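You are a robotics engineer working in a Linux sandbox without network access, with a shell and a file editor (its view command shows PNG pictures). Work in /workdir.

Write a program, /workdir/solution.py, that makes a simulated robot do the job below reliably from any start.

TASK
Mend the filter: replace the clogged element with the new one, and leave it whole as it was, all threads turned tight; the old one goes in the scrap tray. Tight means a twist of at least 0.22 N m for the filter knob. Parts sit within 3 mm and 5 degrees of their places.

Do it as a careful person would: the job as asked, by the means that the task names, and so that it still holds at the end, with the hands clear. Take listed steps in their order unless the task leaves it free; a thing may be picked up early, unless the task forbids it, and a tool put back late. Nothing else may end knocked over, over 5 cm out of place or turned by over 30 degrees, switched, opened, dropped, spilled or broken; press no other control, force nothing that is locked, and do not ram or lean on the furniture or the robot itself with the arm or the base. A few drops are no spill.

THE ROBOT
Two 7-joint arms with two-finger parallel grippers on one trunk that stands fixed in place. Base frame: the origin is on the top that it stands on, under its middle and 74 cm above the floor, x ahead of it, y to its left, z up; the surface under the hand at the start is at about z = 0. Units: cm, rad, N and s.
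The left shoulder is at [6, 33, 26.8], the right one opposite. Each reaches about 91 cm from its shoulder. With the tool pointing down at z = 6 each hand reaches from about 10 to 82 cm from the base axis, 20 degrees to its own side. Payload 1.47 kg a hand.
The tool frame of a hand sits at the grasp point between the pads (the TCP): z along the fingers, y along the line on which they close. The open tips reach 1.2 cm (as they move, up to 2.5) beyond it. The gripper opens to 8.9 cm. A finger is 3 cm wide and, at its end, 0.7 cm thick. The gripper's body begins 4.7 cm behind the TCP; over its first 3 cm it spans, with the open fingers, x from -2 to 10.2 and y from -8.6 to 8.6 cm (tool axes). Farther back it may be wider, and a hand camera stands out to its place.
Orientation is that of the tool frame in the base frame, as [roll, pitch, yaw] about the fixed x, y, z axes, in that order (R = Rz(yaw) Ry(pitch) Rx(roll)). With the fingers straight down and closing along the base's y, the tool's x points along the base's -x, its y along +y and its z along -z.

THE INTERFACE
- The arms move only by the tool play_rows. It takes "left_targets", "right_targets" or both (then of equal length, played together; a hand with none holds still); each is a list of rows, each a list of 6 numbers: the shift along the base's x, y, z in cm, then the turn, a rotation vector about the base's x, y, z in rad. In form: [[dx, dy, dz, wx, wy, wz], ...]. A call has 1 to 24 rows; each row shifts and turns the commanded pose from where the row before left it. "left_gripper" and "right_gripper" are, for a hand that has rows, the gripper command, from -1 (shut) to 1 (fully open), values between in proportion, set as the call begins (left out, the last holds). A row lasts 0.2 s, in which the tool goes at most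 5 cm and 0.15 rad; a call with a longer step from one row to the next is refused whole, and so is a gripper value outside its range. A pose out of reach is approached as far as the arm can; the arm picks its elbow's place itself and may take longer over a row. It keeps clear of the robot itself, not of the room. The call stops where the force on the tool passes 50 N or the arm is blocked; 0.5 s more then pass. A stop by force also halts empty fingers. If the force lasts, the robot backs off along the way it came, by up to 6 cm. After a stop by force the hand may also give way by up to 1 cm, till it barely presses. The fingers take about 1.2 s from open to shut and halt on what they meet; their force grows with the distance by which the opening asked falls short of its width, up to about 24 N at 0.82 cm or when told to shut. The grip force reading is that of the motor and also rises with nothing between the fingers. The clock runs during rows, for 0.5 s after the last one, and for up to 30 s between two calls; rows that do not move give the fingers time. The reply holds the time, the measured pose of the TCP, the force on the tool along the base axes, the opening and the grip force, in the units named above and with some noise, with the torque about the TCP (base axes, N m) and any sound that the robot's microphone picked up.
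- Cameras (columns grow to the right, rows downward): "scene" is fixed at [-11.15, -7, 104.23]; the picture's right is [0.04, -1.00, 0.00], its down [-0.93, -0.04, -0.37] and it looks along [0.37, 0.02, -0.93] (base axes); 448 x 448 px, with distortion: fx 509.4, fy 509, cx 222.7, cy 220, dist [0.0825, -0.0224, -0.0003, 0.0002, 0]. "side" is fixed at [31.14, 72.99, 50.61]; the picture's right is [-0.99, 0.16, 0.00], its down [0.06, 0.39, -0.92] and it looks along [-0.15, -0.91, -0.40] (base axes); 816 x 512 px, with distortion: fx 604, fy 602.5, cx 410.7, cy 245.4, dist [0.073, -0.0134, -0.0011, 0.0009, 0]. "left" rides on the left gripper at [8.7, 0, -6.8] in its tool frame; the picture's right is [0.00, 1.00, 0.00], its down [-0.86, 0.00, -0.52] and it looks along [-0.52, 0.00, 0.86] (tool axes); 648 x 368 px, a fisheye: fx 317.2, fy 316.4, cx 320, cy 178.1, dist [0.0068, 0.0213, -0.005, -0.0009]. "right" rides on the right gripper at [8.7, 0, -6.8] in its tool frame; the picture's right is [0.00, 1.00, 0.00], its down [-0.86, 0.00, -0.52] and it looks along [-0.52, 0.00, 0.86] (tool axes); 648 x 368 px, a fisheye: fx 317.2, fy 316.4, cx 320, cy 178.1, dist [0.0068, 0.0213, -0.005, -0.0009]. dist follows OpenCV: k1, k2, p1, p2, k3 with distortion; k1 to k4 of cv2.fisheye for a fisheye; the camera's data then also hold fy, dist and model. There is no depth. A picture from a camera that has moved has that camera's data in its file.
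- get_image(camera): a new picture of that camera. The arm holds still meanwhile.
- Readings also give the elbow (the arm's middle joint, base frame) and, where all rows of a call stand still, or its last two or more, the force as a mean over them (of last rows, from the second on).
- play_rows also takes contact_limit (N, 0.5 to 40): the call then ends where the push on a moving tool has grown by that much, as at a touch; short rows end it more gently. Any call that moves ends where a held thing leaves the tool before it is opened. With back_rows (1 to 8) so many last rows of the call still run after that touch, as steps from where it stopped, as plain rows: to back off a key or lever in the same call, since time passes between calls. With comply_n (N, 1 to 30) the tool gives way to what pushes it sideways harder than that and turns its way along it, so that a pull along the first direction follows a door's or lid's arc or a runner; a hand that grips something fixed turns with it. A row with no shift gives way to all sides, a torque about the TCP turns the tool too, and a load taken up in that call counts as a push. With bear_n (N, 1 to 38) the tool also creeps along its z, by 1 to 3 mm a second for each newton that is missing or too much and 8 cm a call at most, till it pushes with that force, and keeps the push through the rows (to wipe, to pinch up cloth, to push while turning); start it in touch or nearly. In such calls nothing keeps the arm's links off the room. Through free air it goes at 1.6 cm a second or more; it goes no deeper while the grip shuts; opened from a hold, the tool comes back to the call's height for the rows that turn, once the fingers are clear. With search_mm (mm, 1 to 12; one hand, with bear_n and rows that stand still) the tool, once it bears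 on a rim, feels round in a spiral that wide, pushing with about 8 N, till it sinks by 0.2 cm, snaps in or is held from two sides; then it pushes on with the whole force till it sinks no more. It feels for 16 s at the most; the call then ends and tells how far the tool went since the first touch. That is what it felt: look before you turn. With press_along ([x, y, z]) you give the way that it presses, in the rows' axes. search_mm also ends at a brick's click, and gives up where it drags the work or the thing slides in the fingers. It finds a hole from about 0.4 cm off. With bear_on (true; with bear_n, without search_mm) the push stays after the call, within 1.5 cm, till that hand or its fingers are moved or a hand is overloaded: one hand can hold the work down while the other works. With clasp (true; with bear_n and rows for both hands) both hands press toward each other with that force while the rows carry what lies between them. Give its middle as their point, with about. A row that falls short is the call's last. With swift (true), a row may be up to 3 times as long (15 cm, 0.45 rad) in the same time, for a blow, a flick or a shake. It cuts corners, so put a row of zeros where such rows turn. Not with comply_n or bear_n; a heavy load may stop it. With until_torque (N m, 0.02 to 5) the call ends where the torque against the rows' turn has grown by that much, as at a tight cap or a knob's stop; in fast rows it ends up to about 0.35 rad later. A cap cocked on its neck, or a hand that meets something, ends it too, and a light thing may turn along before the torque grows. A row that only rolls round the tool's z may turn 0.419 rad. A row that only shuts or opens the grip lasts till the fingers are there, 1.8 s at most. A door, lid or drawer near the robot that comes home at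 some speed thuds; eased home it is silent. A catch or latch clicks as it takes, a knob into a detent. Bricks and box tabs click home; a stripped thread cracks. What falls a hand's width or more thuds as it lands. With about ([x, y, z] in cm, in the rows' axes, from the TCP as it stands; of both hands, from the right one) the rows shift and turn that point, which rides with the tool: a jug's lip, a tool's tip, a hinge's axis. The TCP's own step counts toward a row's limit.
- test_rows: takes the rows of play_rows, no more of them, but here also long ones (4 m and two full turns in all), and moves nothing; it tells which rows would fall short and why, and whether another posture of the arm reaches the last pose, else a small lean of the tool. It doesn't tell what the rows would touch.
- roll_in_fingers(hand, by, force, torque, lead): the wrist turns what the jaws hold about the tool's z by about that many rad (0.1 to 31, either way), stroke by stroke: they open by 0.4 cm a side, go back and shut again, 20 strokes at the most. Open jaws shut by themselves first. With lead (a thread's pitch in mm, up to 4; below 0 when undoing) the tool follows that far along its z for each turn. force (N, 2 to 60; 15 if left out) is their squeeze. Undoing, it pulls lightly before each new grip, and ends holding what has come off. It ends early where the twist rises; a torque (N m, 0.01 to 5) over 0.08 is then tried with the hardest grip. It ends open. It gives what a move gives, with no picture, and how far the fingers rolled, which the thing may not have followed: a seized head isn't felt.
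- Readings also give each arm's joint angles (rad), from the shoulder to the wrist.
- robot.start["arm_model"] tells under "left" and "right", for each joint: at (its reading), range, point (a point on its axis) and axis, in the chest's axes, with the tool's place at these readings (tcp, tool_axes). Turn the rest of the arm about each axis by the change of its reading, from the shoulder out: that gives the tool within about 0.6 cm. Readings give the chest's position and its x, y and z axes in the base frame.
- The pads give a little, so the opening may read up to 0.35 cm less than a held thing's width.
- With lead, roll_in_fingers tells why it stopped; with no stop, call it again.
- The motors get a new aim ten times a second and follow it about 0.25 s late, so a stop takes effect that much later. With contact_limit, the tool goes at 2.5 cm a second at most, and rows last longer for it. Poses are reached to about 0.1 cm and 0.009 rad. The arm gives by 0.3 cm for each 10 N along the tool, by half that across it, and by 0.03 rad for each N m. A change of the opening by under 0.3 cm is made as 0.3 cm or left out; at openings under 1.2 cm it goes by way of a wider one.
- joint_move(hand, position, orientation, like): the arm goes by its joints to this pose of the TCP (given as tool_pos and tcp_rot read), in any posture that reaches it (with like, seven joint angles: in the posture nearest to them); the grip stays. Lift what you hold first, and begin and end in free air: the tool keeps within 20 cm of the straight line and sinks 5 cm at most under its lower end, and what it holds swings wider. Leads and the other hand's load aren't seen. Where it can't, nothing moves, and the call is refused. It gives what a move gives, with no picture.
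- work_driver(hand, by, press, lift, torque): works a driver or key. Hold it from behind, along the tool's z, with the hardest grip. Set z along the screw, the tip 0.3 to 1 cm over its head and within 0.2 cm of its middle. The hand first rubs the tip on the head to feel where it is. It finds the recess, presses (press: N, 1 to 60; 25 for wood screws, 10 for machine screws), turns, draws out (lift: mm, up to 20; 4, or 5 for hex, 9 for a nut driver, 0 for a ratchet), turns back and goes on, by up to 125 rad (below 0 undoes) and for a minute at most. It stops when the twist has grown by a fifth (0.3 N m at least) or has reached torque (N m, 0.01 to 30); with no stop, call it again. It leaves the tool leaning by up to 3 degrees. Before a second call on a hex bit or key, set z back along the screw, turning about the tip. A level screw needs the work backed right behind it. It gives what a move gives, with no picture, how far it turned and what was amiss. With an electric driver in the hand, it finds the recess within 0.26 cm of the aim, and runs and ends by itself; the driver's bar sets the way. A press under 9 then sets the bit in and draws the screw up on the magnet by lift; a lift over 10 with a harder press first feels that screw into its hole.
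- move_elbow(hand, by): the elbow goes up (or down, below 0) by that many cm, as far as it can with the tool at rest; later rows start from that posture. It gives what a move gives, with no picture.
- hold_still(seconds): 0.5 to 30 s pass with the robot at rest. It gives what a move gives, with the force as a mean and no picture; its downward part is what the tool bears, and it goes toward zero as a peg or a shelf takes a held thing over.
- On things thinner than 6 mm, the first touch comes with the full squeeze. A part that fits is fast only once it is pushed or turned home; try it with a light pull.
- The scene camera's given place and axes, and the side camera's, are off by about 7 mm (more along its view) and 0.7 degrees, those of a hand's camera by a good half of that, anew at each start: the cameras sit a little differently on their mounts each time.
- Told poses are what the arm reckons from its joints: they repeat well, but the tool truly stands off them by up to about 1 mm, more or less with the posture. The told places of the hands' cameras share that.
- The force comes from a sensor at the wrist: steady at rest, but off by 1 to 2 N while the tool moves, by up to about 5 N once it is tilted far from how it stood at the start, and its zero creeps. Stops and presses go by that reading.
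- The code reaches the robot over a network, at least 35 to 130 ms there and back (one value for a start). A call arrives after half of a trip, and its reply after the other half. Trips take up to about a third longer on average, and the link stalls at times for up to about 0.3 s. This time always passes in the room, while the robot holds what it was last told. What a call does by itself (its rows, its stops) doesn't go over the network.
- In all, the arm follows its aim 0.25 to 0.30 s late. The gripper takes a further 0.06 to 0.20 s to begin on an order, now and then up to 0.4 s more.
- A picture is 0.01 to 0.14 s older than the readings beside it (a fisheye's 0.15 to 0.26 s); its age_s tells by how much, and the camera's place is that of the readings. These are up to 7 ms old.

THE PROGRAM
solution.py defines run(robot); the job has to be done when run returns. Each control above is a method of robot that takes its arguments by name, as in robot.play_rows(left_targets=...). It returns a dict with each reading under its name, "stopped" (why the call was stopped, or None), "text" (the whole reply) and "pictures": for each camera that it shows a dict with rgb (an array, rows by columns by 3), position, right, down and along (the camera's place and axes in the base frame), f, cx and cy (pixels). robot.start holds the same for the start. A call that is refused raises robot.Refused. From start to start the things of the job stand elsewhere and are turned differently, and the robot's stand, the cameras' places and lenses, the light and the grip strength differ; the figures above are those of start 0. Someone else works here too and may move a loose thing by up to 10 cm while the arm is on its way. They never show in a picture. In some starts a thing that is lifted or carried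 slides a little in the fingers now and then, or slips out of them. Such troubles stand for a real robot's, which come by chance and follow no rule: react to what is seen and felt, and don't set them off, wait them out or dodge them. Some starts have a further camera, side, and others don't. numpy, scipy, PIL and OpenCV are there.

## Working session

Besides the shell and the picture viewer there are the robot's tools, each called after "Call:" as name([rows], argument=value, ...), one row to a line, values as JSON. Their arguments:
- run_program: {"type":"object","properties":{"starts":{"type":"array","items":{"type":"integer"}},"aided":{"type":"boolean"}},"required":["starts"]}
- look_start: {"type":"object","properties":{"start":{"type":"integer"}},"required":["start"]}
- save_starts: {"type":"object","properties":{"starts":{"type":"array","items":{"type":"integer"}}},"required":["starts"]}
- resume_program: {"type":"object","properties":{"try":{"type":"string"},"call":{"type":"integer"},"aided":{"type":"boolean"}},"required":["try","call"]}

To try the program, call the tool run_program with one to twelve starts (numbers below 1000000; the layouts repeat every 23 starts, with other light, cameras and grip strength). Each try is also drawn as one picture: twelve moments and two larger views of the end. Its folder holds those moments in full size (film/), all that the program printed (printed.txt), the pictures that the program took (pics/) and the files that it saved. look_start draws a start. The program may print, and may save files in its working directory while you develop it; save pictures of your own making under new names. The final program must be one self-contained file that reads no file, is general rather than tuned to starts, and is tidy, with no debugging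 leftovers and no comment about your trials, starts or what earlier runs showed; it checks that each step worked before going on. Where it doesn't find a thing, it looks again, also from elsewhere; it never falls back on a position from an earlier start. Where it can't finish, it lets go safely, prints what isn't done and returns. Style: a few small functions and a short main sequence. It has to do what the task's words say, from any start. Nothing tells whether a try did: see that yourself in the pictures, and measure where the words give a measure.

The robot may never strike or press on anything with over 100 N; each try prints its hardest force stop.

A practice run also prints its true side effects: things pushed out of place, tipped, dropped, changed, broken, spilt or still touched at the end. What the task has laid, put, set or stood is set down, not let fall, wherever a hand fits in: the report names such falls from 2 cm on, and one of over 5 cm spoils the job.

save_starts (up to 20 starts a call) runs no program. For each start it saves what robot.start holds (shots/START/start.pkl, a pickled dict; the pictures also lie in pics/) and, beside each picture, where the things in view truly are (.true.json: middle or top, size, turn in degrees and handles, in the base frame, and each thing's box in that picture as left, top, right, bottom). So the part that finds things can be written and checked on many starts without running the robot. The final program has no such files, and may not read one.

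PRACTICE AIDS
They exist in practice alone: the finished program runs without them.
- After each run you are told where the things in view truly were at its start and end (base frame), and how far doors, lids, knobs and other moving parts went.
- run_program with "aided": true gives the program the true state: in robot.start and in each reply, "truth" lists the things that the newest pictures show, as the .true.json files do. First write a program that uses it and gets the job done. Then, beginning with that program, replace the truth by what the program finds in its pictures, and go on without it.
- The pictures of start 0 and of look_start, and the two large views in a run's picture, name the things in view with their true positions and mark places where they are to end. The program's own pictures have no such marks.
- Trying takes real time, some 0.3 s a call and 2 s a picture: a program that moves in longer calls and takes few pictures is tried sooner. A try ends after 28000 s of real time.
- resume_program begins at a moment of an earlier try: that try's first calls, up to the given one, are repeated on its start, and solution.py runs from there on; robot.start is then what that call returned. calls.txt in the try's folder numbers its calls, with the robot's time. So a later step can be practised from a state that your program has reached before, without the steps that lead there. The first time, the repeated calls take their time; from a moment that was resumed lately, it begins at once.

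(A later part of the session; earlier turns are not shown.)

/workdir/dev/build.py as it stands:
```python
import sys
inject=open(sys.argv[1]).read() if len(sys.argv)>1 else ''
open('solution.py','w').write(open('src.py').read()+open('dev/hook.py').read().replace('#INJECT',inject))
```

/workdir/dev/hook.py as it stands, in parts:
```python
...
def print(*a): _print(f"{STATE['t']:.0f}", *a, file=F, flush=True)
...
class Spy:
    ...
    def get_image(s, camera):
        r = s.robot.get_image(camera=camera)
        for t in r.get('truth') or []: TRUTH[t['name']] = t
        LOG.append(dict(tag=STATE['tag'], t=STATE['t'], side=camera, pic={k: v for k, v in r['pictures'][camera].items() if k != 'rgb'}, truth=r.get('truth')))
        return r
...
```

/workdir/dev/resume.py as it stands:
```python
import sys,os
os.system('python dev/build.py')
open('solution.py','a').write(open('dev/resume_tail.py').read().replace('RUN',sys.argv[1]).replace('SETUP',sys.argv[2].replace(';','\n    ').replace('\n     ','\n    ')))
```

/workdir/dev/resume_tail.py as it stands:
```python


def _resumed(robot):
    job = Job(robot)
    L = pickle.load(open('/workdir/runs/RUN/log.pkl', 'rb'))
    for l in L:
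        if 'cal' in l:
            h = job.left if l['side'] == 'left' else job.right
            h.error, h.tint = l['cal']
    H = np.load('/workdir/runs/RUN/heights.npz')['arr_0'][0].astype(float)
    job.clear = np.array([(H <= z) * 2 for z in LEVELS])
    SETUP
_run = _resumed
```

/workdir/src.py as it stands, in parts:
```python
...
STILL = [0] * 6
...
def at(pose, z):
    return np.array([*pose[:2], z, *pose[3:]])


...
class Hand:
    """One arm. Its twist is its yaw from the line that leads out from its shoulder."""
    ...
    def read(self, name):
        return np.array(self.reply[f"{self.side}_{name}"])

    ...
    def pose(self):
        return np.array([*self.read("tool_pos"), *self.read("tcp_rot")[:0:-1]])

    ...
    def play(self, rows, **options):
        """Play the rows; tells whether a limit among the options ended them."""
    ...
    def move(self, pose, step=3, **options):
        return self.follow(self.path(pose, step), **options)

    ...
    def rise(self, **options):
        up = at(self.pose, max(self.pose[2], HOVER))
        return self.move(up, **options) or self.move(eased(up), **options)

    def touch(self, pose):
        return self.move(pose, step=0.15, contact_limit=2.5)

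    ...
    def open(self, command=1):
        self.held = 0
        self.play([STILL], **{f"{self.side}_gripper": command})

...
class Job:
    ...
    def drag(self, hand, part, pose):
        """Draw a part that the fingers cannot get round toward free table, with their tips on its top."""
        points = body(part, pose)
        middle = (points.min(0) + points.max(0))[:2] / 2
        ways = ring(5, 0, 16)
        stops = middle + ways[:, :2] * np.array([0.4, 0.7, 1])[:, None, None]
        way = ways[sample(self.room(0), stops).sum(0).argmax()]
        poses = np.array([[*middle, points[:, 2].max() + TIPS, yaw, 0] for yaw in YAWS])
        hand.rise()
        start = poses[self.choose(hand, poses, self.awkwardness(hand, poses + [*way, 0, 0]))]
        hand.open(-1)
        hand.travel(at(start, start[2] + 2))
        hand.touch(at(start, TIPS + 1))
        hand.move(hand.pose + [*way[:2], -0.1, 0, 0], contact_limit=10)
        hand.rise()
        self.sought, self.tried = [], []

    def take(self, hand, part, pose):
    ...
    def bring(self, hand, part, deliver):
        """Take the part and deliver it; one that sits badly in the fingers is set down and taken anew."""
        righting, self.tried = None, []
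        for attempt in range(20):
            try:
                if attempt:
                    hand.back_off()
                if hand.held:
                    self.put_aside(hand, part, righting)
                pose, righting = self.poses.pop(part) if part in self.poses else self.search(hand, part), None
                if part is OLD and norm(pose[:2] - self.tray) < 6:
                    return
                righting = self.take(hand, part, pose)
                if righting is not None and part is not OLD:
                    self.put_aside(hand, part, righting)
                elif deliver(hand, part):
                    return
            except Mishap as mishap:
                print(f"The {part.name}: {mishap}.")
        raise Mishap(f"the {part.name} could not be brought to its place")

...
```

Call:
resume_program(try="035_start66", call=399, aided=true)

```text
start 66: the program ran to its end; ended at 699 s after 12 calls; force stops 0; side effects: none; picture: runs/036_start66/film.png
truly, at the start (base frame, cm): new element middle [27.5, 28.2, 2.8], turned -5.0 degrees; hold-down plate middle [27.3, 0.0, 9.7], turned -90.0 degrees; filter hood middle [27.3, 0.0, 7.9], turned -90.0 degrees; filter knob middle [27.3, 0.0, 14.0], turned -90.0 degrees; clogged element middle [27.3, 0.0, 6.2], turned -90.0 degrees; tray top [30.8, -33.0, 0.4], turned -90.0 degrees; leaflet middle [52.8, -5.5, 13.3], turned -97.0 degrees; scrap tray middle [30.8, -33.0, 1.8], turned -90.0 degrees
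truly, at the end (base frame, cm): new element middle [27.3, 0.0, 6.2], turned 7.0 degrees; hold-down plate middle [39.6, 8.5, 0.8], turned -174.0 degrees; filter hood middle [34.0, 18.0, 4.5], turned -101.0 degrees; filter knob middle [26.0, 50.0, 1.5], turned 45.0 degrees; clogged element middle [31.0, -32.5, 3.2], turned -154.0 degrees; tray top [30.8, -33.0, 0.4], turned -90.0 degrees; leaflet middle [52.8, -5.5, 13.3], turned -97.0 degrees; scrap tray middle [30.8, -33.0, 1.8], turned -90.0 degrees; tool box lid middle [60.2, 47.0, 16.7], turned to -0.0 degrees (shut 0.0, open 105.0)
truly, parts that move: tool box lid turns from 0 (shut) to 105 (open) degrees: -0 at the start, -0 to -0 on the way, -0 at the end
touch [31.85  8.79  3.29 -1.57  0.  ] [-0.3 -0.7 -0.4] None [([35.6, 8.1, 0.8], 0)]
bear [31.88  8.78  2.96 -1.57  0.  ] [-0.4 -1.  -0.5] None [([35.6, 8.1, 0.8], 0)]
drag [33.44  8.91  2.68 -1.57 -0.  ] [-2.8 -1.4  5.2] None [([36.5, 8.0, 0.8], 0)]
drag [35.07  9.13  2.69 -1.57  0.  ] [-2.3 -0.3  5.2] None [([38.2, 8.3, 0.8], 0)]
drag [36.57  9.32  2.71 -1.57  0.  ] [-2.8 -1.   5.1] None [([39.6, 8.4, 0.8], 0)]
up [36.64  9.32 20.96 -1.57  0.  ] [-0.2 -0.7 -0.7] None [([39.6, 8.5, 0.8], 0)]
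```

```bash
cd /workdir; cp src.py solution.py; cat >> solution.py <<'E'


def run(robot):
    h = Hand(robot, "left")
    np.set_printoptions(suppress=True)
    def show(tag):
        r = robot.get_image(camera="left")
        print(tag, h.pose.round(2), h.read("force"), h.reply["stopped"], [(t["centre"], t["tilt"]) for t in r.get("truth") or [] if "plate" in t["name"]])
    show("start")
    h.touch(at(h.pose, 3.3)); show("touch")
    for _ in range(3):
        h.play([[0.4, 0.05, 0, 0, 0, 0]] * 4, bear_n=5, contact_limit=12); show("drag")
    h.rise(); show("up")
E
```

```text
(no output)
```

Call:
resume_program(try="035_start66", call=398, aided=true)

```text
start 66: the program ran to its end; ended at 698 s after 12 calls; force stops 0; side effects: none; picture: runs/037_start66/film.png
truly, at the start (base frame, cm): new element middle [27.5, 28.2, 2.8], turned -5.0 degrees; hold-down plate middle [27.3, 0.0, 9.7], turned -90.0 degrees; filter hood middle [27.3, 0.0, 7.9], turned -90.0 degrees; filter knob middle [27.3, 0.0, 14.0], turned -90.0 degrees; clogged element middle [27.3, 0.0, 6.2], turned -90.0 degrees; tray top [30.8, -33.0, 0.4], turned -90.0 degrees; leaflet middle [52.8, -5.5, 13.3], turned -97.0 degrees; scrap tray middle [30.8, -33.0, 1.8], turned -90.0 degrees
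truly, at the end (base frame, cm): new element middle [27.3, 0.0, 6.2], turned 7.0 degrees; hold-down plate middle [39.0, 7.8, 0.8], turned 156.0 degrees; filter hood middle [34.0, 18.0, 4.5], turned -101.0 degrees; filter knob middle [26.0, 50.0, 1.5], turned 45.0 degrees; clogged element middle [31.0, -32.5, 3.2], turned -154.0 degrees; tray top [30.8, -33.0, 0.4], turned -90.0 degrees; leaflet middle [52.8, -5.5, 13.3], turned -97.0 degrees; scrap tray middle [30.8, -33.0, 1.8], turned -90.0 degrees; tool box lid middle [60.2, 47.0, 16.7], turned to -0.0 degrees (shut 0.0, open 105.0)
truly, parts that move: tool box lid turns from 0 (shut) to 105 (open) degrees: -0 at the start, -0 to -0 on the way, -0 at the end
start [31.83  8.8   5.83 -1.57  0.01] [-0.3 -0.8 -0.1] None [([35.4, 7.7, 1.2], 10)]
touch [31.89  8.77  3.34 -1.57 -0.  ] [ 0.  -0.8 -0.5] None [([35.4, 7.7, 1.2], 10)]
drag [33.42  8.87  2.72 -1.57 -0.  ] [-1.9 -0.4  4. ] None [([36.1, 7.5, 0.8], 0)]
drag [34.96  9.07  2.71 -1.57  0.  ] [-3.1 -0.8  5.3] None [([37.6, 7.7, 0.8], 0)]
drag [36.67  9.32  2.71 -1.57  0.  ] [-2.1 -0.1  5.4] None [([39.0, 7.8, 0.8], 0)]
up [36.64  9.39 20.94 -1.57  0.  ] [ 0.  -0.7 -0.6] None [([39.0, 7.8, 0.8], 0)]
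```

```bash
cd /workdir; python - <<'E'
s=open('src.py').read()
def rep(a,b):
    global s
    assert s.count(a)==1,(s.count(a),a)
    s=s.replace(a,b)
rep('''        hand.move(hand.pose + [*way[:2], -0.1, 0, 0], contact_limit=10)
        hand.rise()
        self.sought, self.tried = [], []
''','''        hand.play([STILL] * 2 + [[*way / 12, 0, 0, 0]] * 12, bear_n=5, contact_limit=12)
        hand.rise()
        self.sought = []
''')
open('src.py','w').write(s)
E
python dev/resume.py 030_start66 "job.axis, job.wing, job.tray = np.array([27.34, 0.07]), -0.98, np.array([31, -32.5]); job.poses = {KNOB: np.array([26, 50, 0, 2.36, 0, 0]), HOOD: np.array([34, 18, 0, 0, 0, 0.]), NEW: job.seat(NEW)}; job.left.back_off(); job.bring(job.left, PLATE, job.fit)"; sed -i 's/for attempt in range(20)/for attempt in range(6)/' solution.py
```

```text
(no output)
```

Call:
resume_program(try="030_start66", call=365, aided=true)

```text
start 66: the program ran to its end; ended at 705 s after 45 calls; force stops 0; side effects: none; picture: runs/038_start66/film.png
truly, at the start (base frame, cm): new element middle [27.5, 28.2, 2.8], turned -5.0 degrees; hold-down plate middle [27.3, 0.0, 9.7], turned -90.0 degrees; filter hood middle [27.3, 0.0, 7.9], turned -90.0 degrees; filter knob middle [27.3, 0.0, 14.0], turned -90.0 degrees; clogged element middle [27.3, 0.0, 6.2], turned -90.0 degrees; tray top [30.8, -33.0, 0.4], turned -90.0 degrees; leaflet middle [52.8, -5.5, 13.3], turned -97.0 degrees; scrap tray middle [30.8, -33.0, 1.8], turned -90.0 degrees
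truly, at the end (base frame, cm): new element middle [27.3, 0.0, 6.2], turned 7.0 degrees; hold-down plate middle [27.3, 0.1, 9.7], turned -169.0 degrees; filter hood middle [34.0, 18.0, 4.5], turned -101.0 degrees; filter knob middle [26.0, 50.0, 1.5], turned 45.0 degrees; clogged element middle [31.0, -32.5, 3.2], turned -154.0 degrees; tray top [30.8, -33.0, 0.4], turned -90.0 degrees; leaflet middle [52.8, -5.5, 13.3], turned -97.0 degrees; scrap tray middle [30.8, -33.0, 1.8], turned -90.0 degrees
truly, parts that move: tool box lid turns from 0 (shut) to 105 (open) degrees: -0 at the start, -0 to -0 on the way, -0 at the end
```

```bash
cd /workdir; cut -c1-200 runs/038_start66/log.txt | head -70
```

```text
623    >> ['left hand out of reach, approached as far as the arm can: row 1']
625    >> ['heard: thud']
645 search plate [36.86  7.69  0.    0.    0.    0.  ] mid [36.86  7.69  0.8 ] truth [36.8, 7.6, 0.8] yaw 153.0 tilt 0 cpu 10.5
645 choose [36.86  7.69  2.9   4.71  0.  ] twist -0.88 of 96 tests 7 
661 confirm plate [36.82  7.56  0.    0.    0.    0.  ] shift [-0.04 -0.13  0.  ] truth [36.8, 7.6, 0.8] yaw 153.0 tilt 0 
670 confirm plate [36.79  7.58  0.    0.    0.    0.  ] shift [-0.02  0.02  0.  ] truth [36.8, 7.6, 0.8] yaw 153.0 tilt 0 
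673 take plate True held 2.05 at [36.8   7.57  2.91 -1.57 -0.  ] 
673 choose [27.34  0.07 11.8   5.3   0.  ] twist 0.01 of 32 tests 1 
681 carry z [21 21 21 21 18 18 18 18]
693 touch True z 11.77 to 10.60 
701 touch True z 11.54 to 10.50 
705 feel 9.2 excess 0.04 
705 fit plate True 
705 torques [] 0
705 END 180 MB
```

```bash
cd /workdir; cp src.py solution.py; cp src.py dev/src_v9.py; python -c "import solution"
```

```text
(no output)
```

Call:
run_program(starts=[73,74,75,76,77,78,79,80,81,82,83,84])

```text
start 73: the program ran to its end; ended at 839 s after 470 calls; force stops 0; side effects: none; picture: runs/039_start73/film.png
truly, at the start (base frame, cm): new element middle [10.2, 22.1, 2.8], turned 82.0 degrees; hold-down plate middle [27.3, 10.0, 9.7], turned -90.0 degrees; filter hood middle [27.3, 10.0, 7.9], turned -90.0 degrees; filter knob middle [27.3, 10.0, 14.0], turned -90.0 degrees; clogged element middle [27.3, 10.0, 6.2], turned -90.0 degrees; tray top [30.8, -23.0, 0.4], turned -90.0 degrees; leaflet middle [46.8, 11.5, 13.3], turned -91.0 degrees; tool box lid middle [60.2, 57.0, 16.7], turned to -0.0 degrees (shut 0.0, open 105.0); scrap tray middle [30.8, -23.0, 1.8], turned -90.0 degrees
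truly, at the end (base frame, cm): new element middle [27.3, 10.1, 6.2], turned 0.0 degrees; hold-down plate middle [27.3, 10.0, 9.7], turned -90.0 degrees; filter hood middle [27.2, 10.0, 7.9], turned -89.0 degrees; filter knob middle [27.3, 10.0, 13.9], turned -90.0 degrees; clogged element middle [30.7, -22.5, 3.2], turned 147.0 degrees; tray top [30.8, -23.0, 0.4], turned -90.0 degrees; tool box lid middle [60.2, 57.0, 16.7], turned to -0.0 degrees (shut 0.0, open 105.0); scrap tray middle [30.8, -23.0, 1.8], turned -90.0 degrees; leaflet middle [46.8, 11.5, 13.3], turned -91.0 degrees; tool box middle [60.3, 57.0, 6.2], turned -87.0 degrees
truly, parts that move: tool box lid turns from 0 (shut) to 105 (open) degrees: -0 at the start, -0 to -0 on the way, -0 at the end

start 74: the program ran to its end; ended at 1842 s after 1059 calls; force stops 0; side effects: none; picture: runs/039_start74/film.png
truly, at the start (base frame, cm): new element middle [35.3, 24.1, 2.8], turned 45.0 degrees; hold-down plate middle [27.3, 5.0, 9.7], turned -90.0 degrees; filter hood middle [27.3, 5.0, 7.9], turned -90.0 degrees; filter knob middle [27.3, 5.0, 14.0], turned -90.0 degrees; clogged element middle [27.3, 5.0, 6.2], turned -90.0 degrees; tray top [30.8, -28.0, 0.4], turned -90.0 degrees; leaflet middle [57.1, -2.2, 13.3], turned -87.0 degrees; scrap tray middle [30.8, -28.0, 1.8], turned -90.0 degrees
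truly, at the end (base frame, cm): new element middle [27.3, 5.0, 6.2], turned 123.0 degrees; hold-down plate middle [27.3, 5.1, 9.7], turned -56.0 degrees; filter hood middle [27.3, 5.0, 7.9], turned -72.0 degrees; filter knob middle [27.3, 5.0, 13.9], turned -5.0 degrees; clogged element middle [31.0, -28.1, 3.2], turned 42.0 degrees; tray top [30.8, -28.0, 0.4], turned -90.0 degrees; tool box lid middle [60.7, 52.6, 16.7], turned to -0.0 degrees (shut 0.0, open 105.0); scrap tray middle [30.8, -28.0, 1.8], turned -90.0 degrees; tool box middle [60.8, 52.7, 6.2], turned -86.0 degrees
truly, parts that move: tool box lid turns from 0 (shut) to 105 (open) degrees: -0 at the start, -0 to -0 on the way, -0 at the end
The plate: it slipped out of the fingers.
The old element: it slipped out of the fingers.
The new element: it is no longer where it was.
The plate: it slipped out of the fingers.
The plate: the arm fell short.
The plate: it slipped out of the fingers.
The plate: it slipped out of the fingers.
The plate: the fingers missed it.
The plate: it slipped out of the fingers.
The plate: the fingers missed it.

start 75: the program ran to its end; ended at 829 s after 450 calls; force stops 0; side effects: none; picture: runs/039_start75/film.png
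truly, at the start (base frame, cm): new element middle [30.2, 38.0, 2.8], turned -160.0 degrees; hold-down plate middle [27.3, 10.0, 9.7], turned -90.0 degrees; filter hood middle [27.3, 10.0, 7.9], turned -90.0 degrees; filter knob middle [27.3, 10.0, 14.0], turned -90.0 degrees; clogged element middle [27.3, 10.0, 6.2], turned -90.0 degrees; tray top [30.8, -23.0, 0.4], turned -90.0 degrees; leaflet middle [53.7, 2.3, 13.3], turned -77.0 degrees; scrap tray middle [30.8, -23.0, 1.8], turned -90.0 degrees
truly, at the end (base frame, cm): new element middle [27.3, 10.1, 6.2], turned 43.0 degrees; hold-down plate middle [27.3, 10.0, 9.7], turned -15.0 degrees; filter hood middle [27.3, 10.0, 7.9], turned -77.0 degrees; filter knob middle [27.3, 10.0, 13.9], turned -89.0 degrees; clogged element middle [31.0, -23.0, 3.2], turned -135.0 degrees; tray top [30.8, -23.0, 0.4], turned -90.0 degrees; tool box lid middle [60.2, 57.0, 16.7], turned to -0.0 degrees (shut 0.0, open 105.0); scrap tray middle [30.8, -23.0, 1.8], turned -90.0 degrees; tool box middle [60.3, 57.0, 6.2], turned -87.0 degrees
truly, parts that move: tool box lid turns from 0 (shut) to 105 (open) degrees: -0 at the start, -0 to -0 on the way, -0 at the end
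The plate: it is no longer where it was.

start 76: the program ran to its end; ended at 821 s after 472 calls; force stops 0; side effects: none; picture: runs/039_start76/film.png
truly, at the start (base frame, cm): new element middle [28.4, 35.0, 2.8], turned -42.0 degrees; hold-down plate middle [22.3, 0.0, 9.7], turned -90.0 degrees; filter hood middle [22.3, 0.0, 7.9], turned -90.0 degrees; filter knob middle [22.3, 0.0, 14.0], turned -90.0 degrees; clogged element middle [22.3, 0.0, 6.2], turned -90.0 degrees; tray top [25.8, -33.0, 0.4], turned -90.0 degrees; leaflet middle [51.3, -3.0, 13.3], turned -83.0 degrees; tool box lid middle [55.2, 47.0, 16.7], turned to -0.0 degrees (shut 0.0, open 105.0)
truly, at the end (base frame, cm): new element middle [22.2, 0.0, 6.2], turned -83.0 degrees; hold-down plate middle [22.3, 0.0, 9.7], turned 60.0 degrees; filter hood middle [22.4, 0.0, 7.9], turned -90.0 degrees; filter knob middle [22.3, 0.0, 13.9], turned 92.0 degrees; clogged element middle [28.1, -32.9, 3.2], turned -159.0 degrees; tray top [25.8, -33.0, 0.4], turned -90.0 degrees; tool box lid middle [55.2, 47.0, 16.7], turned to -0.0 degrees (shut 0.0, open 105.0); scrap tray middle [25.8, -33.0, 1.8], turned -90.0 degrees; tool box middle [55.3, 47.0, 6.2], turned -87.0 degrees
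truly, parts that move: tool box lid turns from 0 (shut) to 105 (open) degrees: -0 at the start, -0 to -0 on the way, -0 at the end
The plate: it slipped out of the fingers.

start 77: the program ran to its end; ended at 734 s after 439 calls; force stops 0; side effects: none; picture: runs/039_start77/film.png
truly, at the start (base frame, cm): new element middle [30.9, 16.2, 2.8], turned 154.0 degrees; hold-down plate middle [22.3, 0.0, 9.7], turned -90.0 degrees; filter hood middle [22.3, 0.0, 7.9], turned -90.0 degrees; filter knob middle [22.3, 0.0, 14.0], turned -90.0 degrees; clogged element middle [22.3, 0.0, 6.2], turned -90.0 degrees; tray top [25.8, -33.0, 0.4], turned -90.0 degrees; leaflet middle [52.4, -2.7, 13.3], turned -96.0 degrees; scrap tray middle [25.8, -33.0, 1.8], turned -90.0 degrees
truly, at the end (base frame, cm): new element middle [22.3, 0.0, 6.2], turned 161.0 degrees; hold-down plate middle [22.3, -0.1, 9.7], turned -90.0 degrees; filter hood middle [22.3, -0.1, 7.9], turned -90.0 degrees; filter knob middle [22.3, 0.0, 13.9], turned 86.0 degrees; clogged element middle [27.5, -33.0, 3.2], turned -157.0 degrees; tray top [25.8, -33.0, 0.4], turned -90.0 degrees; tool box lid middle [55.2, 47.0, 16.7], turned to -0.0 degrees (shut 0.0, open 105.0); scrap tray middle [25.8, -33.0, 1.8], turned -90.0 degrees; tool box middle [55.3, 47.0, 6.2], turned -87.0 degrees
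truly, parts that move: tool box lid turns from 0 (shut) to 105 (open) degrees: -0 at the start, -0 to -0 on the way, -0 at the end

start 78: the program ran to its end; ended at 845 s after 505 calls; force stops 0; side effects: none; picture: runs/039_start78/film.png
truly, at the start (base frame, cm): new element middle [41.7, 30.3, 2.8], turned -121.0 degrees; hold-down plate middle [32.3, 0.0, 9.7], turned -90.0 degrees; filter hood middle [32.3, 0.0, 7.9], turned -90.0 degrees; filter knob middle [32.3, 0.0, 14.0], turned -90.0 degrees; clogged element middle [32.3, 0.0, 6.2], turned -90.0 degrees; tray top [35.8, -33.0, 0.4], turned -90.0 degrees; leaflet middle [58.9, -2.1, 13.3], turned -93.0 degrees
truly, at the end (base frame, cm): new element middle [32.3, 0.1, 6.2], turned 105.0 degrees; hold-down plate middle [32.4, 0.0, 9.7], turned -120.0 degrees; filter hood middle [32.4, 0.0, 7.9], turned -22.0 degrees; filter knob middle [32.3, 0.0, 13.9], turned -53.0 degrees; clogged element middle [35.4, -33.0, 3.2], turned -146.0 degrees; tray top [35.8, -33.0, 0.4], turned -90.0 degrees; scrap tray middle [35.8, -33.0, 1.8], turned -90.0 degrees; tool box lid middle [65.2, 47.0, 16.7], turned to -0.0 degrees (shut 0.0, open 105.0)
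truly, parts that move: tool box lid turns from 0 (shut) to 105 (open) degrees: -0 at the start, -0 to -0 on the way, -0 at the end
The plate: it slipped out of the fingers.
The hood: it slipped out of the fingers.

start 79: the program ran to its end; ended at 888 s after 533 calls; force stops 0; side effects: none; picture: runs/039_start79/film.png
truly, at the start (base frame, cm): new element middle [14.9, 10.6, 2.8], turned -162.0 degrees; hold-down plate middle [27.3, 0.0, 9.7], turned -90.0 degrees; filter hood middle [27.3, 0.0, 7.9], turned -90.0 degrees; filter knob middle [27.3, 0.0, 14.0], turned -90.0 degrees; clogged element middle [27.3, 0.0, 6.2], turned -90.0 degrees; tray top [30.8, -33.0, 0.4], turned -90.0 degrees; leaflet middle [57.5, -3.9, 13.3], turned -84.0 degrees; scrap tray middle [30.8, -33.0, 1.8], turned -90.0 degrees
truly, at the end (base frame, cm): new element middle [27.3, -0.1, 6.2], turned -128.0 degrees; hold-down plate middle [27.4, 0.0, 9.7], turned -152.0 degrees; filter hood middle [27.4, 0.0, 7.9], turned -78.0 degrees; filter knob middle [27.3, 0.0, 13.9], turned 88.0 degrees; clogged element middle [32.1, -33.0, 3.2], turned -146.0 degrees; tray top [30.8, -33.0, 0.4], turned -90.0 degrees; scrap tray middle [30.8, -33.0, 1.8], turned -90.0 degrees; tool box lid middle [60.2, 47.0, 16.7], turned to -0.0 degrees (shut 0.0, open 105.0); tool box middle [60.3, 47.0, 6.2], turned -87.0 degrees
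truly, parts that move: tool box lid turns from 0 (shut) to 105 (open) degrees: -0 at the start, -0 to -0 on the way, -0 at the end
The plate: it slipped out of the fingers.
The plate: it slipped out of the fingers.
The plate: it is no longer where it was.

start 80: the program ran to its end; ended at 863 s after 474 calls; force stops 0; side effects: none; picture: runs/039_start80/film.png
truly, at the start (base frame, cm): new element middle [28.6, 23.4, 2.8], turned 95.0 degrees; hold-down plate middle [27.3, 5.0, 9.7], turned -90.0 degrees; filter hood middle [27.3, 5.0, 7.9], turned -90.0 degrees; filter knob middle [27.3, 5.0, 14.0], turned -90.0 degrees; clogged element middle [27.3, 5.0, 6.2], turned -90.0 degrees; tray top [30.8, -28.0, 0.4], turned -90.0 degrees; leaflet middle [53.1, 5.8, 13.3], turned -99.0 degrees; scrap tray middle [30.8, -28.0, 1.8], turned -90.0 degrees
truly, at the end (base frame, cm): new element middle [27.3, 5.1, 6.2], turned -42.0 degrees; hold-down plate middle [27.4, 5.0, 9.7], turned -79.0 degrees; filter hood middle [27.3, 4.9, 7.9], turned -115.0 degrees; filter knob middle [27.3, 5.0, 13.9], turned 87.0 degrees; clogged element middle [31.0, -27.5, 3.2], turned -52.0 degrees; tray top [30.8, -28.0, 0.4], turned -90.0 degrees; tool box lid middle [60.2, 52.0, 16.7], turned to -0.0 degrees (shut 0.0, open 105.0); scrap tray middle [30.8, -28.0, 1.8], turned -90.0 degrees; tool box middle [60.3, 52.0, 6.2], turned -87.0 degrees
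truly, parts that move: tool box lid turns from 0 (shut) to 105 (open) degrees: -0 at the start, -0 to -0 on the way, -0 at the end
The old element: it slipped out of the fingers.

start 81: the program ran to its end; ended at 782 s after 453 calls; force stops 0; side effects: none; picture: runs/039_start81/film.png
truly, at the start (base frame, cm): new element middle [28.8, 34.6, 2.8], turned -166.0 degrees; hold-down plate middle [27.3, 5.0, 9.7], turned -90.0 degrees; filter hood middle [27.3, 5.0, 7.9], turned -90.0 degrees; filter knob middle [27.3, 5.0, 14.0], turned -90.0 degrees; clogged element middle [27.3, 5.0, 6.2], turned -90.0 degrees; tray top [30.8, -28.0, 0.4], turned -90.0 degrees; leaflet middle [57.7, -3.1, 13.3], turned -102.0 degrees; scrap tray middle [30.8, -28.0, 1.8], turned -90.0 degrees
truly, at the end (base frame, cm): new element middle [27.3, 4.9, 6.2], turned 73.0 degrees; hold-down plate middle [27.4, 5.0, 9.7], turned -79.0 degrees; filter hood middle [27.3, 5.0, 7.9], turned -78.0 degrees; filter knob middle [27.3, 5.0, 13.9], turned 90.0 degrees; clogged element middle [32.0, -28.0, 3.2], turned -146.0 degrees; tray top [30.8, -28.0, 0.4], turned -90.0 degrees; tool box lid middle [60.2, 52.0, 16.7], turned to -0.0 degrees (shut 0.0, open 105.0); scrap tray middle [30.8, -28.0, 1.8], turned -90.0 degrees; tool box middle [60.3, 52.0, 6.2], turned -87.0 degrees
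truly, parts that move: tool box lid turns from 0 (shut) to 105 (open) degrees: -0 at the start, -0 to -0 on the way, -0 at the end
The plate: it is no longer where it was.

start 82: the program ran to its end; ended at 753 s after 438 calls; force stops 0; side effects: none; picture: runs/039_start82/film.png
truly, at the start (base frame, cm): new element middle [15.3, 18.6, 2.8], turned 5.0 degrees; hold-down plate middle [22.3, 5.0, 9.7], turned -90.0 degrees; filter hood middle [22.3, 5.0, 7.9], turned -90.0 degrees; filter knob middle [22.3, 5.0, 14.0], turned -90.0 degrees; clogged element middle [22.3, 5.0, 6.2], turned -90.0 degrees; tray top [25.8, -28.0, 0.4], turned -90.0 degrees; leaflet middle [46.2, 5.2, 13.3], turned -108.0 degrees; scrap tray middle [25.8, -28.0, 1.8], turned -90.0 degrees
truly, at the end (base frame, cm): new element middle [22.2, 5.0, 6.2], turned 31.0 degrees; hold-down plate middle [22.3, 5.1, 9.7], turned -78.0 degrees; filter hood middle [22.2, 5.0, 7.9], turned -79.0 degrees; filter knob middle [22.3, 5.0, 13.9], turned -8.0 degrees; clogged element middle [28.1, -28.0, 3.2], turned -147.0 degrees; tray top [25.8, -28.0, 0.4], turned -90.0 degrees; tool box lid middle [55.2, 52.0, 16.7], turned to -0.0 degrees (shut 0.0, open 105.0); scrap tray middle [25.8, -28.0, 1.8], turned -90.0 degrees; tool box middle [55.3, 52.0, 6.2], turned -87.0 degrees
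truly, parts that move: tool box lid turns from 0 (shut) to 105 (open) degrees: -0 at the start, -0 to -0 on the way, -0 at the end

start 83: the program ran to its end; ended at 743 s after 452 calls; force stops 0; side effects: none; picture: runs/039_start83/film.png
truly, at the start (base frame, cm): new element middle [26.8, 40.0, 2.8], turned -73.0 degrees; hold-down plate middle [27.3, 5.0, 9.7], turned -90.0 degrees; filter hood middle [27.3, 5.0, 7.9], turned -90.0 degrees; filter knob middle [27.3, 5.0, 14.0], turned -90.0 degrees; clogged element middle [27.3, 5.0, 6.2], turned -90.0 degrees; tray top [30.8, -28.0, 0.4], turned -90.0 degrees; leaflet middle [56.8, 5.3, 13.3], turned -102.0 degrees; scrap tray middle [30.8, -28.0, 1.8], turned -90.0 degrees; tool box lid middle [60.2, 52.0, 16.7], turned to -0.0 degrees (shut 0.0, open 105.0)
truly, at the end (base frame, cm): new element middle [27.3, 5.1, 6.2], turned -63.0 degrees; hold-down plate middle [27.2, 4.9, 9.7], turned -88.0 degrees; filter hood middle [27.3, 4.9, 7.9], turned -79.0 degrees; filter knob middle [27.3, 5.0, 13.9], turned -35.0 degrees; clogged element middle [32.1, -27.9, 3.2], turned -135.0 degrees; tool box lid middle [60.2, 52.0, 16.7], turned to -0.0 degrees (shut 0.0, open 105.0); scrap tray middle [30.8, -28.0, 1.8], turned -90.0 degrees; tool box middle [60.3, 52.0, 6.2], turned -87.0 degrees
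truly, parts that move: tool box lid turns from 0 (shut) to 105 (open) degrees: -0 at the start, -0 to -0 on the way, -0 at the end

start 84: the program ran to its end; ended at 708 s after 435 calls; force stops 0; side effects: none; picture: runs/039_start84/film.png
truly, at the start (base frame, cm): new element middle [43.4, 23.4, 2.8], turned 27.0 degrees; hold-down plate middle [27.3, 5.0, 9.7], turned -90.0 degrees; filter hood middle [27.3, 5.0, 7.9], turned -90.0 degrees; filter knob middle [27.3, 5.0, 14.0], turned -90.0 degrees; clogged element middle [27.3, 5.0, 6.2], turned -90.0 degrees; tray top [30.8, -28.0, 0.4], turned -90.0 degrees; leaflet middle [59.5, 2.2, 13.3], turned -91.0 degrees; scrap tray middle [30.8, -28.0, 1.8], turned -90.0 degrees; tool box lid middle [60.2, 52.0, 16.7], turned to -0.0 degrees (shut 0.0, open 105.0)
truly, at the end (base frame, cm): new element middle [27.2, 5.0, 6.2], turned 150.0 degrees; hold-down plate middle [27.3, 5.0, 9.7], turned -78.0 degrees; filter hood middle [27.3, 4.9, 7.9], turned -90.0 degrees; filter knob middle [27.3, 5.0, 13.9], turned 90.0 degrees; clogged element middle [31.5, -28.0, 3.2], turned -135.0 degrees; tray top [30.8, -28.0, 0.4], turned -90.0 degrees; tool box lid middle [60.2, 52.0, 16.7], turned to -0.0 degrees (shut 0.0, open 105.0); scrap tray middle [30.8, -28.0, 1.8], turned -90.0 degrees; tool box middle [60.3, 52.0, 6.2], turned -87.0 degrees
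truly, parts that move: tool box lid turns from 0 (shut) to 105 (open) degrees: -0 at the start, -0 to -0 on the way, -0 at the end
```

View /workdir/runs/039_start74/film.png

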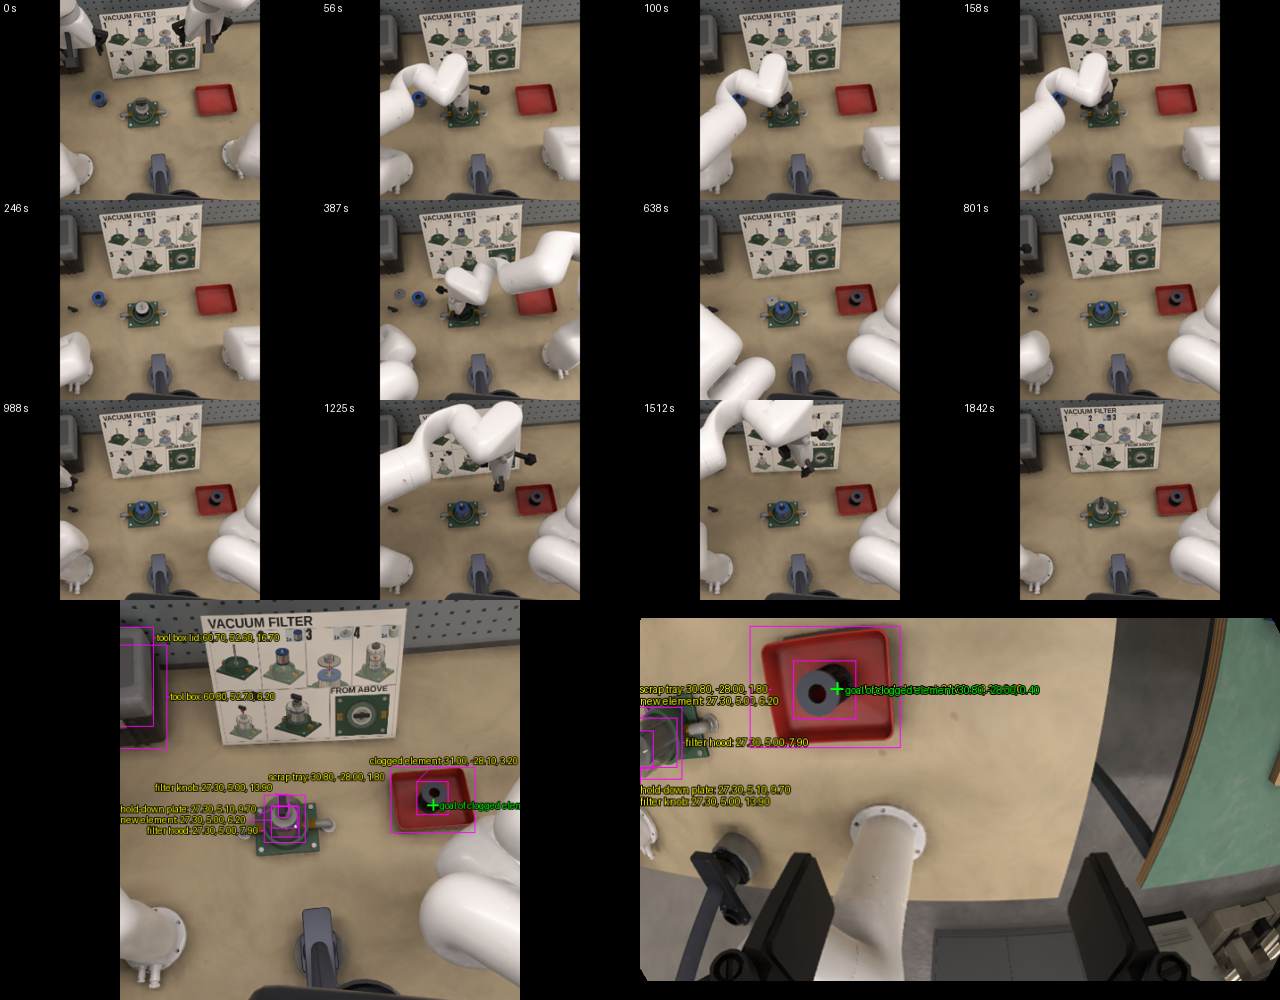

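```bash
cd /workdir; for f in runs/028_*/log.txt runs/030_*/log.txt; do echo $f $(grep -B6 "screw_on knob True" $f | grep -E "touch|pull|screw_on" | cut -c1-120 | tr '\n' '|'); done; ls runs/039_start74
```

```text
runs/028_start51/log.txt 569 touch True z 16.94 to 16.30 |740 screw_on knob True yaw -92 wing -1 |
runs/028_start52/log.txt 627 touch True z 16.99 to 16.30 |778 screw_on knob True yaw -94 wing 0 |
runs/028_start53/log.txt
runs/028_start54/log.txt 639 touch True z 17.02 to 16.30 |800 screw_on knob True yaw -89 wing 359 |
runs/028_start55/log.txt 527 touch True z 17.01 to 16.30 |691 screw_on knob True yaw -91 wing 360 |
runs/028_start56/log.txt 549 touch True z 16.99 to 16.30 |719 screw_on knob True yaw -91 wing 360 |
runs/028_start57/log.txt 552 touch True z 17.03 to 16.30 |720 screw_on knob True yaw -92 wing -0 |
runs/028_start58/log.txt 1122 touch True z 16.95 to 16.30 |1282 screw_on knob True yaw -89 wing 0 |
runs/028_start59/log.txt 569 touch True z 16.97 to 16.30 |737 screw_on knob True yaw -90 wing -0 |
runs/028_start60/log.txt 582 touch True z 16.94 to 16.30 |734 screw_on knob True yaw -95 wing 360 |
runs/028_start61/log.txt 545 touch True z 16.96 to 16.30 |705 screw_on knob True yaw -91 wing 360 |
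runs/028_start62/log.txt 996 touch True z 16.95 to 16.30 |1153 screw_on knob True yaw -87 wing 360 |
runs/030_start53/log.txt 632 touch True z 16.96 to 16.30 |638 pull False [(0.0, -2.3), (0.0, -5.3), (0.0, -0.5)]|799 screw_on knob True yaw -93 wing 0 |
runs/030_start62/log.txt 753 touch True z 17.23 to 16.30 |760 pull False [(0.0, -2.9), (0.0, -6.2), (0.0, -0.9)]|918 screw_on knob True yaw -89 wing -0 |
runs/030_start63/log.txt 820 touch True z 16.96 to 16.30 |827 pull False [(0.01, -3.0), (0.01, -6.3), (0.01, -1.2)]|992 screw_on knob True yaw -92 wing 0 |
runs/030_start64/log.txt 582 touch True z 16.93 to 16.30 |589 pull False [(0.0, -2.3), (0.0, -4.7), (0.0, 0.1)]|746 screw_on knob True yaw -89 wing 360 |
runs/030_start65/log.txt 565 touch True z 16.95 to 16.30 |572 pull False [(0.0, -3.5), (0.0, -5.6), (0.0, -1.2)]|724 screw_on knob True yaw -89 wing 360 |
runs/030_start66/log.txt
runs/030_start67/log.txt 639 touch True z 16.98 to 16.30 |648 pull False [(0.0, -1.2), (0.0, -3.5), (0.0, -8.2), (0.0, 0.9)]|826 screw_on knob True yaw -97 wing -1 |
runs/030_start68/log.txt 549 touch True z 16.91 to 16.30 |556 pull False [(0.0, -2.9), (0.0, -5.4), (0.0, -0.6)]|719 screw_on knob True yaw -90 wing 360 |
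runs/030_start69/log.txt 619 touch True z 16.98 to 16.30 |626 pull False [(0.0, -2.0), (0.0, -4.3), (0.0, 0.2)]|754 screw_on knob True yaw -91 wing 180 |
runs/030_start70/log.txt 711 touch True z 17.28 to 16.30 |717 pull False [(0.0, -2.0), (0.0, -6.3), (0.0, 0.1)]|889 screw_on knob True yaw -96 wing 360 |
runs/030_start71/log.txt 700 touch True z 16.96 to 16.30 |707 pull False [(0.0, -2.4), (0.0, -5.9), (0.0, -0.5)]|864 screw_on knob True yaw -91 wing 359 |
runs/030_start72/log.txt 1078 touch True z 16.93 to 16.30 |1086 pull False [(0.0, -2.1), (0.0, -4.2), (0.0, 0.3)]|1251 screw_on knob True yaw -90 wing 360 |
calls.txt
film
film.png
pics
printed.txt
solution.py
```

```bash
cd /workdir; python - <<'E'
from PIL import Image
import glob
im=Image.new('RGB',(1600,800))
for i,s in enumerate([73,74,78,82,83]):
    F=sorted(glob.glob(f'runs/039_start{s}/film/*.png'))
    for j,f in enumerate((F[0],F[-1])):
        a=Image.open(f); w,h=a.size
        im.paste(a.crop((int(w*.25),int(h*.4),int(w*.62),int(h*.78))).resize((320,400),Image.LANCZOS),(320*i,400*j))
im.save('v/a.png'); print(a.size)
E
for s in 73 74 78 82 83 84; do echo $s; tail -75 runs/039_start$s/calls.txt | awk '{printf "%.1f ", $2-p; p=$2}'; echo; done
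```

```text
(640, 400)
73
767.6 2.3 2.8 0.8 2.0 1.9 0.8 0.8 0.8 0.8 0.9 0.8 0.8 0.9 0.8 0.8 0.8 0.8 0.8 0.9 0.8 0.8 0.9 0.8 0.8 0.8 0.8 0.9 0.8 0.8 0.8 0.8 0.9 0.8 0.8 0.8 0.8 0.8 0.9 0.8 0.8 0.9 0.8 0.8 0.8 0.8 0.8 0.9 0.8 0.8 0.8 0.8 0.9 0.8 0.8 0.8 0.9 0.8 0.8 0.8 0.9 0.8 1.0 0.8 0.8 0.9 0.8 0.9 0.8 0.8 0.8 2.9 1.0 0.8 3.4 
74
1776.8 0.8 0.8 0.8 0.8 0.8 0.8 0.8 0.7 0.8 0.8 0.8 0.9 0.8 0.8 0.8 0.8 0.8 0.8 0.8 0.8 0.7 0.8 0.8 0.8 0.8 0.8 0.8 0.8 0.8 0.8 0.8 0.7 0.8 0.8 0.8 0.8 0.8 0.8 0.8 0.8 0.8 0.8 0.8 0.8 0.7 0.8 0.8 0.8 0.8 0.8 0.9 0.8 0.8 0.8 0.8 0.8 0.8 0.8 0.8 0.8 0.8 0.8 0.8 0.8 0.7 0.8 0.8 0.8 0.8 2.2 1.0 0.8 5.4 0.8 
78
772.8 2.1 2.8 0.8 2.3 1.3 0.9 0.8 0.8 0.9 0.8 0.8 0.9 0.8 0.8 0.9 0.8 0.8 0.9 0.8 0.8 0.9 0.8 0.8 0.9 0.8 0.8 0.9 0.8 0.8 0.9 0.8 0.8 0.9 0.8 0.8 0.9 0.8 0.8 0.9 0.8 0.8 0.9 0.8 0.8 0.9 0.8 0.8 0.9 0.8 0.8 0.9 0.8 0.8 0.9 0.8 0.8 0.9 0.8 0.9 0.8 0.8 0.9 0.8 0.8 0.9 0.8 0.8 0.9 0.8 0.8 1.9 1.0 0.8 4.7 
82
675.1 2.7 0.8 2.0 2.8 2.2 2.8 0.8 2.0 4.0 0.8 0.8 0.8 0.8 0.8 0.8 0.8 0.8 0.8 0.7 0.8 0.8 0.8 0.8 0.8 0.8 0.7 0.8 0.8 0.8 0.8 0.8 0.8 0.8 0.8 0.8 0.7 0.8 0.8 0.8 0.8 0.8 0.8 0.8 0.8 0.7 0.8 0.8 0.8 0.8 0.8 0.8 0.8 0.8 0.7 0.8 0.8 0.8 0.8 0.8 0.8 0.8 0.7 0.8 0.8 0.8 0.8 0.8 0.8 0.8 1.8 1.0 0.8 5.4 1.0 
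83
680.6 0.8 0.8 0.8 0.8 0.8 0.7 0.8 0.8 0.8 0.8 0.7 0.8 0.8 0.8 0.8 0.8 0.8 0.7 0.8 0.8 0.8 0.8 0.7 0.8 0.8 0.8 0.8 0.8 0.7 0.8 0.8 0.8 0.8 0.7 0.8 0.8 0.8 0.8 0.8 0.8 0.7 0.8 0.8 0.8 0.8 0.7 0.8 0.8 0.8 0.8 0.8 0.7 0.8 0.8 0.8 0.8 0.7 0.8 0.8 0.8 0.8 0.8 0.7 0.8 0.8 0.8 0.8 0.8 0.7 0.8 1.8 1.0 0.8 4.1 
84
645.6 0.8 0.8 0.8 0.8 0.8 0.7 0.8 0.8 0.8 0.8 0.7 0.8 0.8 0.8 0.8 0.8 0.7 0.8 0.8 0.8 0.8 0.8 0.7 0.8 0.8 0.8 0.8 0.8 0.7 0.8 0.8 0.8 0.8 0.8 0.7 0.8 0.8 0.8 0.8 0.8 0.7 0.8 0.8 0.8 0.8 0.7 0.8 0.8 0.8 0.8 0.7 0.8 0.8 0.8 0.8 0.8 0.8 0.7 0.8 0.8 0.8 0.8 0.7 0.8 0.8 0.8 0.8 0.8 0.8 0.8 1.9 1.0 0.8 4.0 
```

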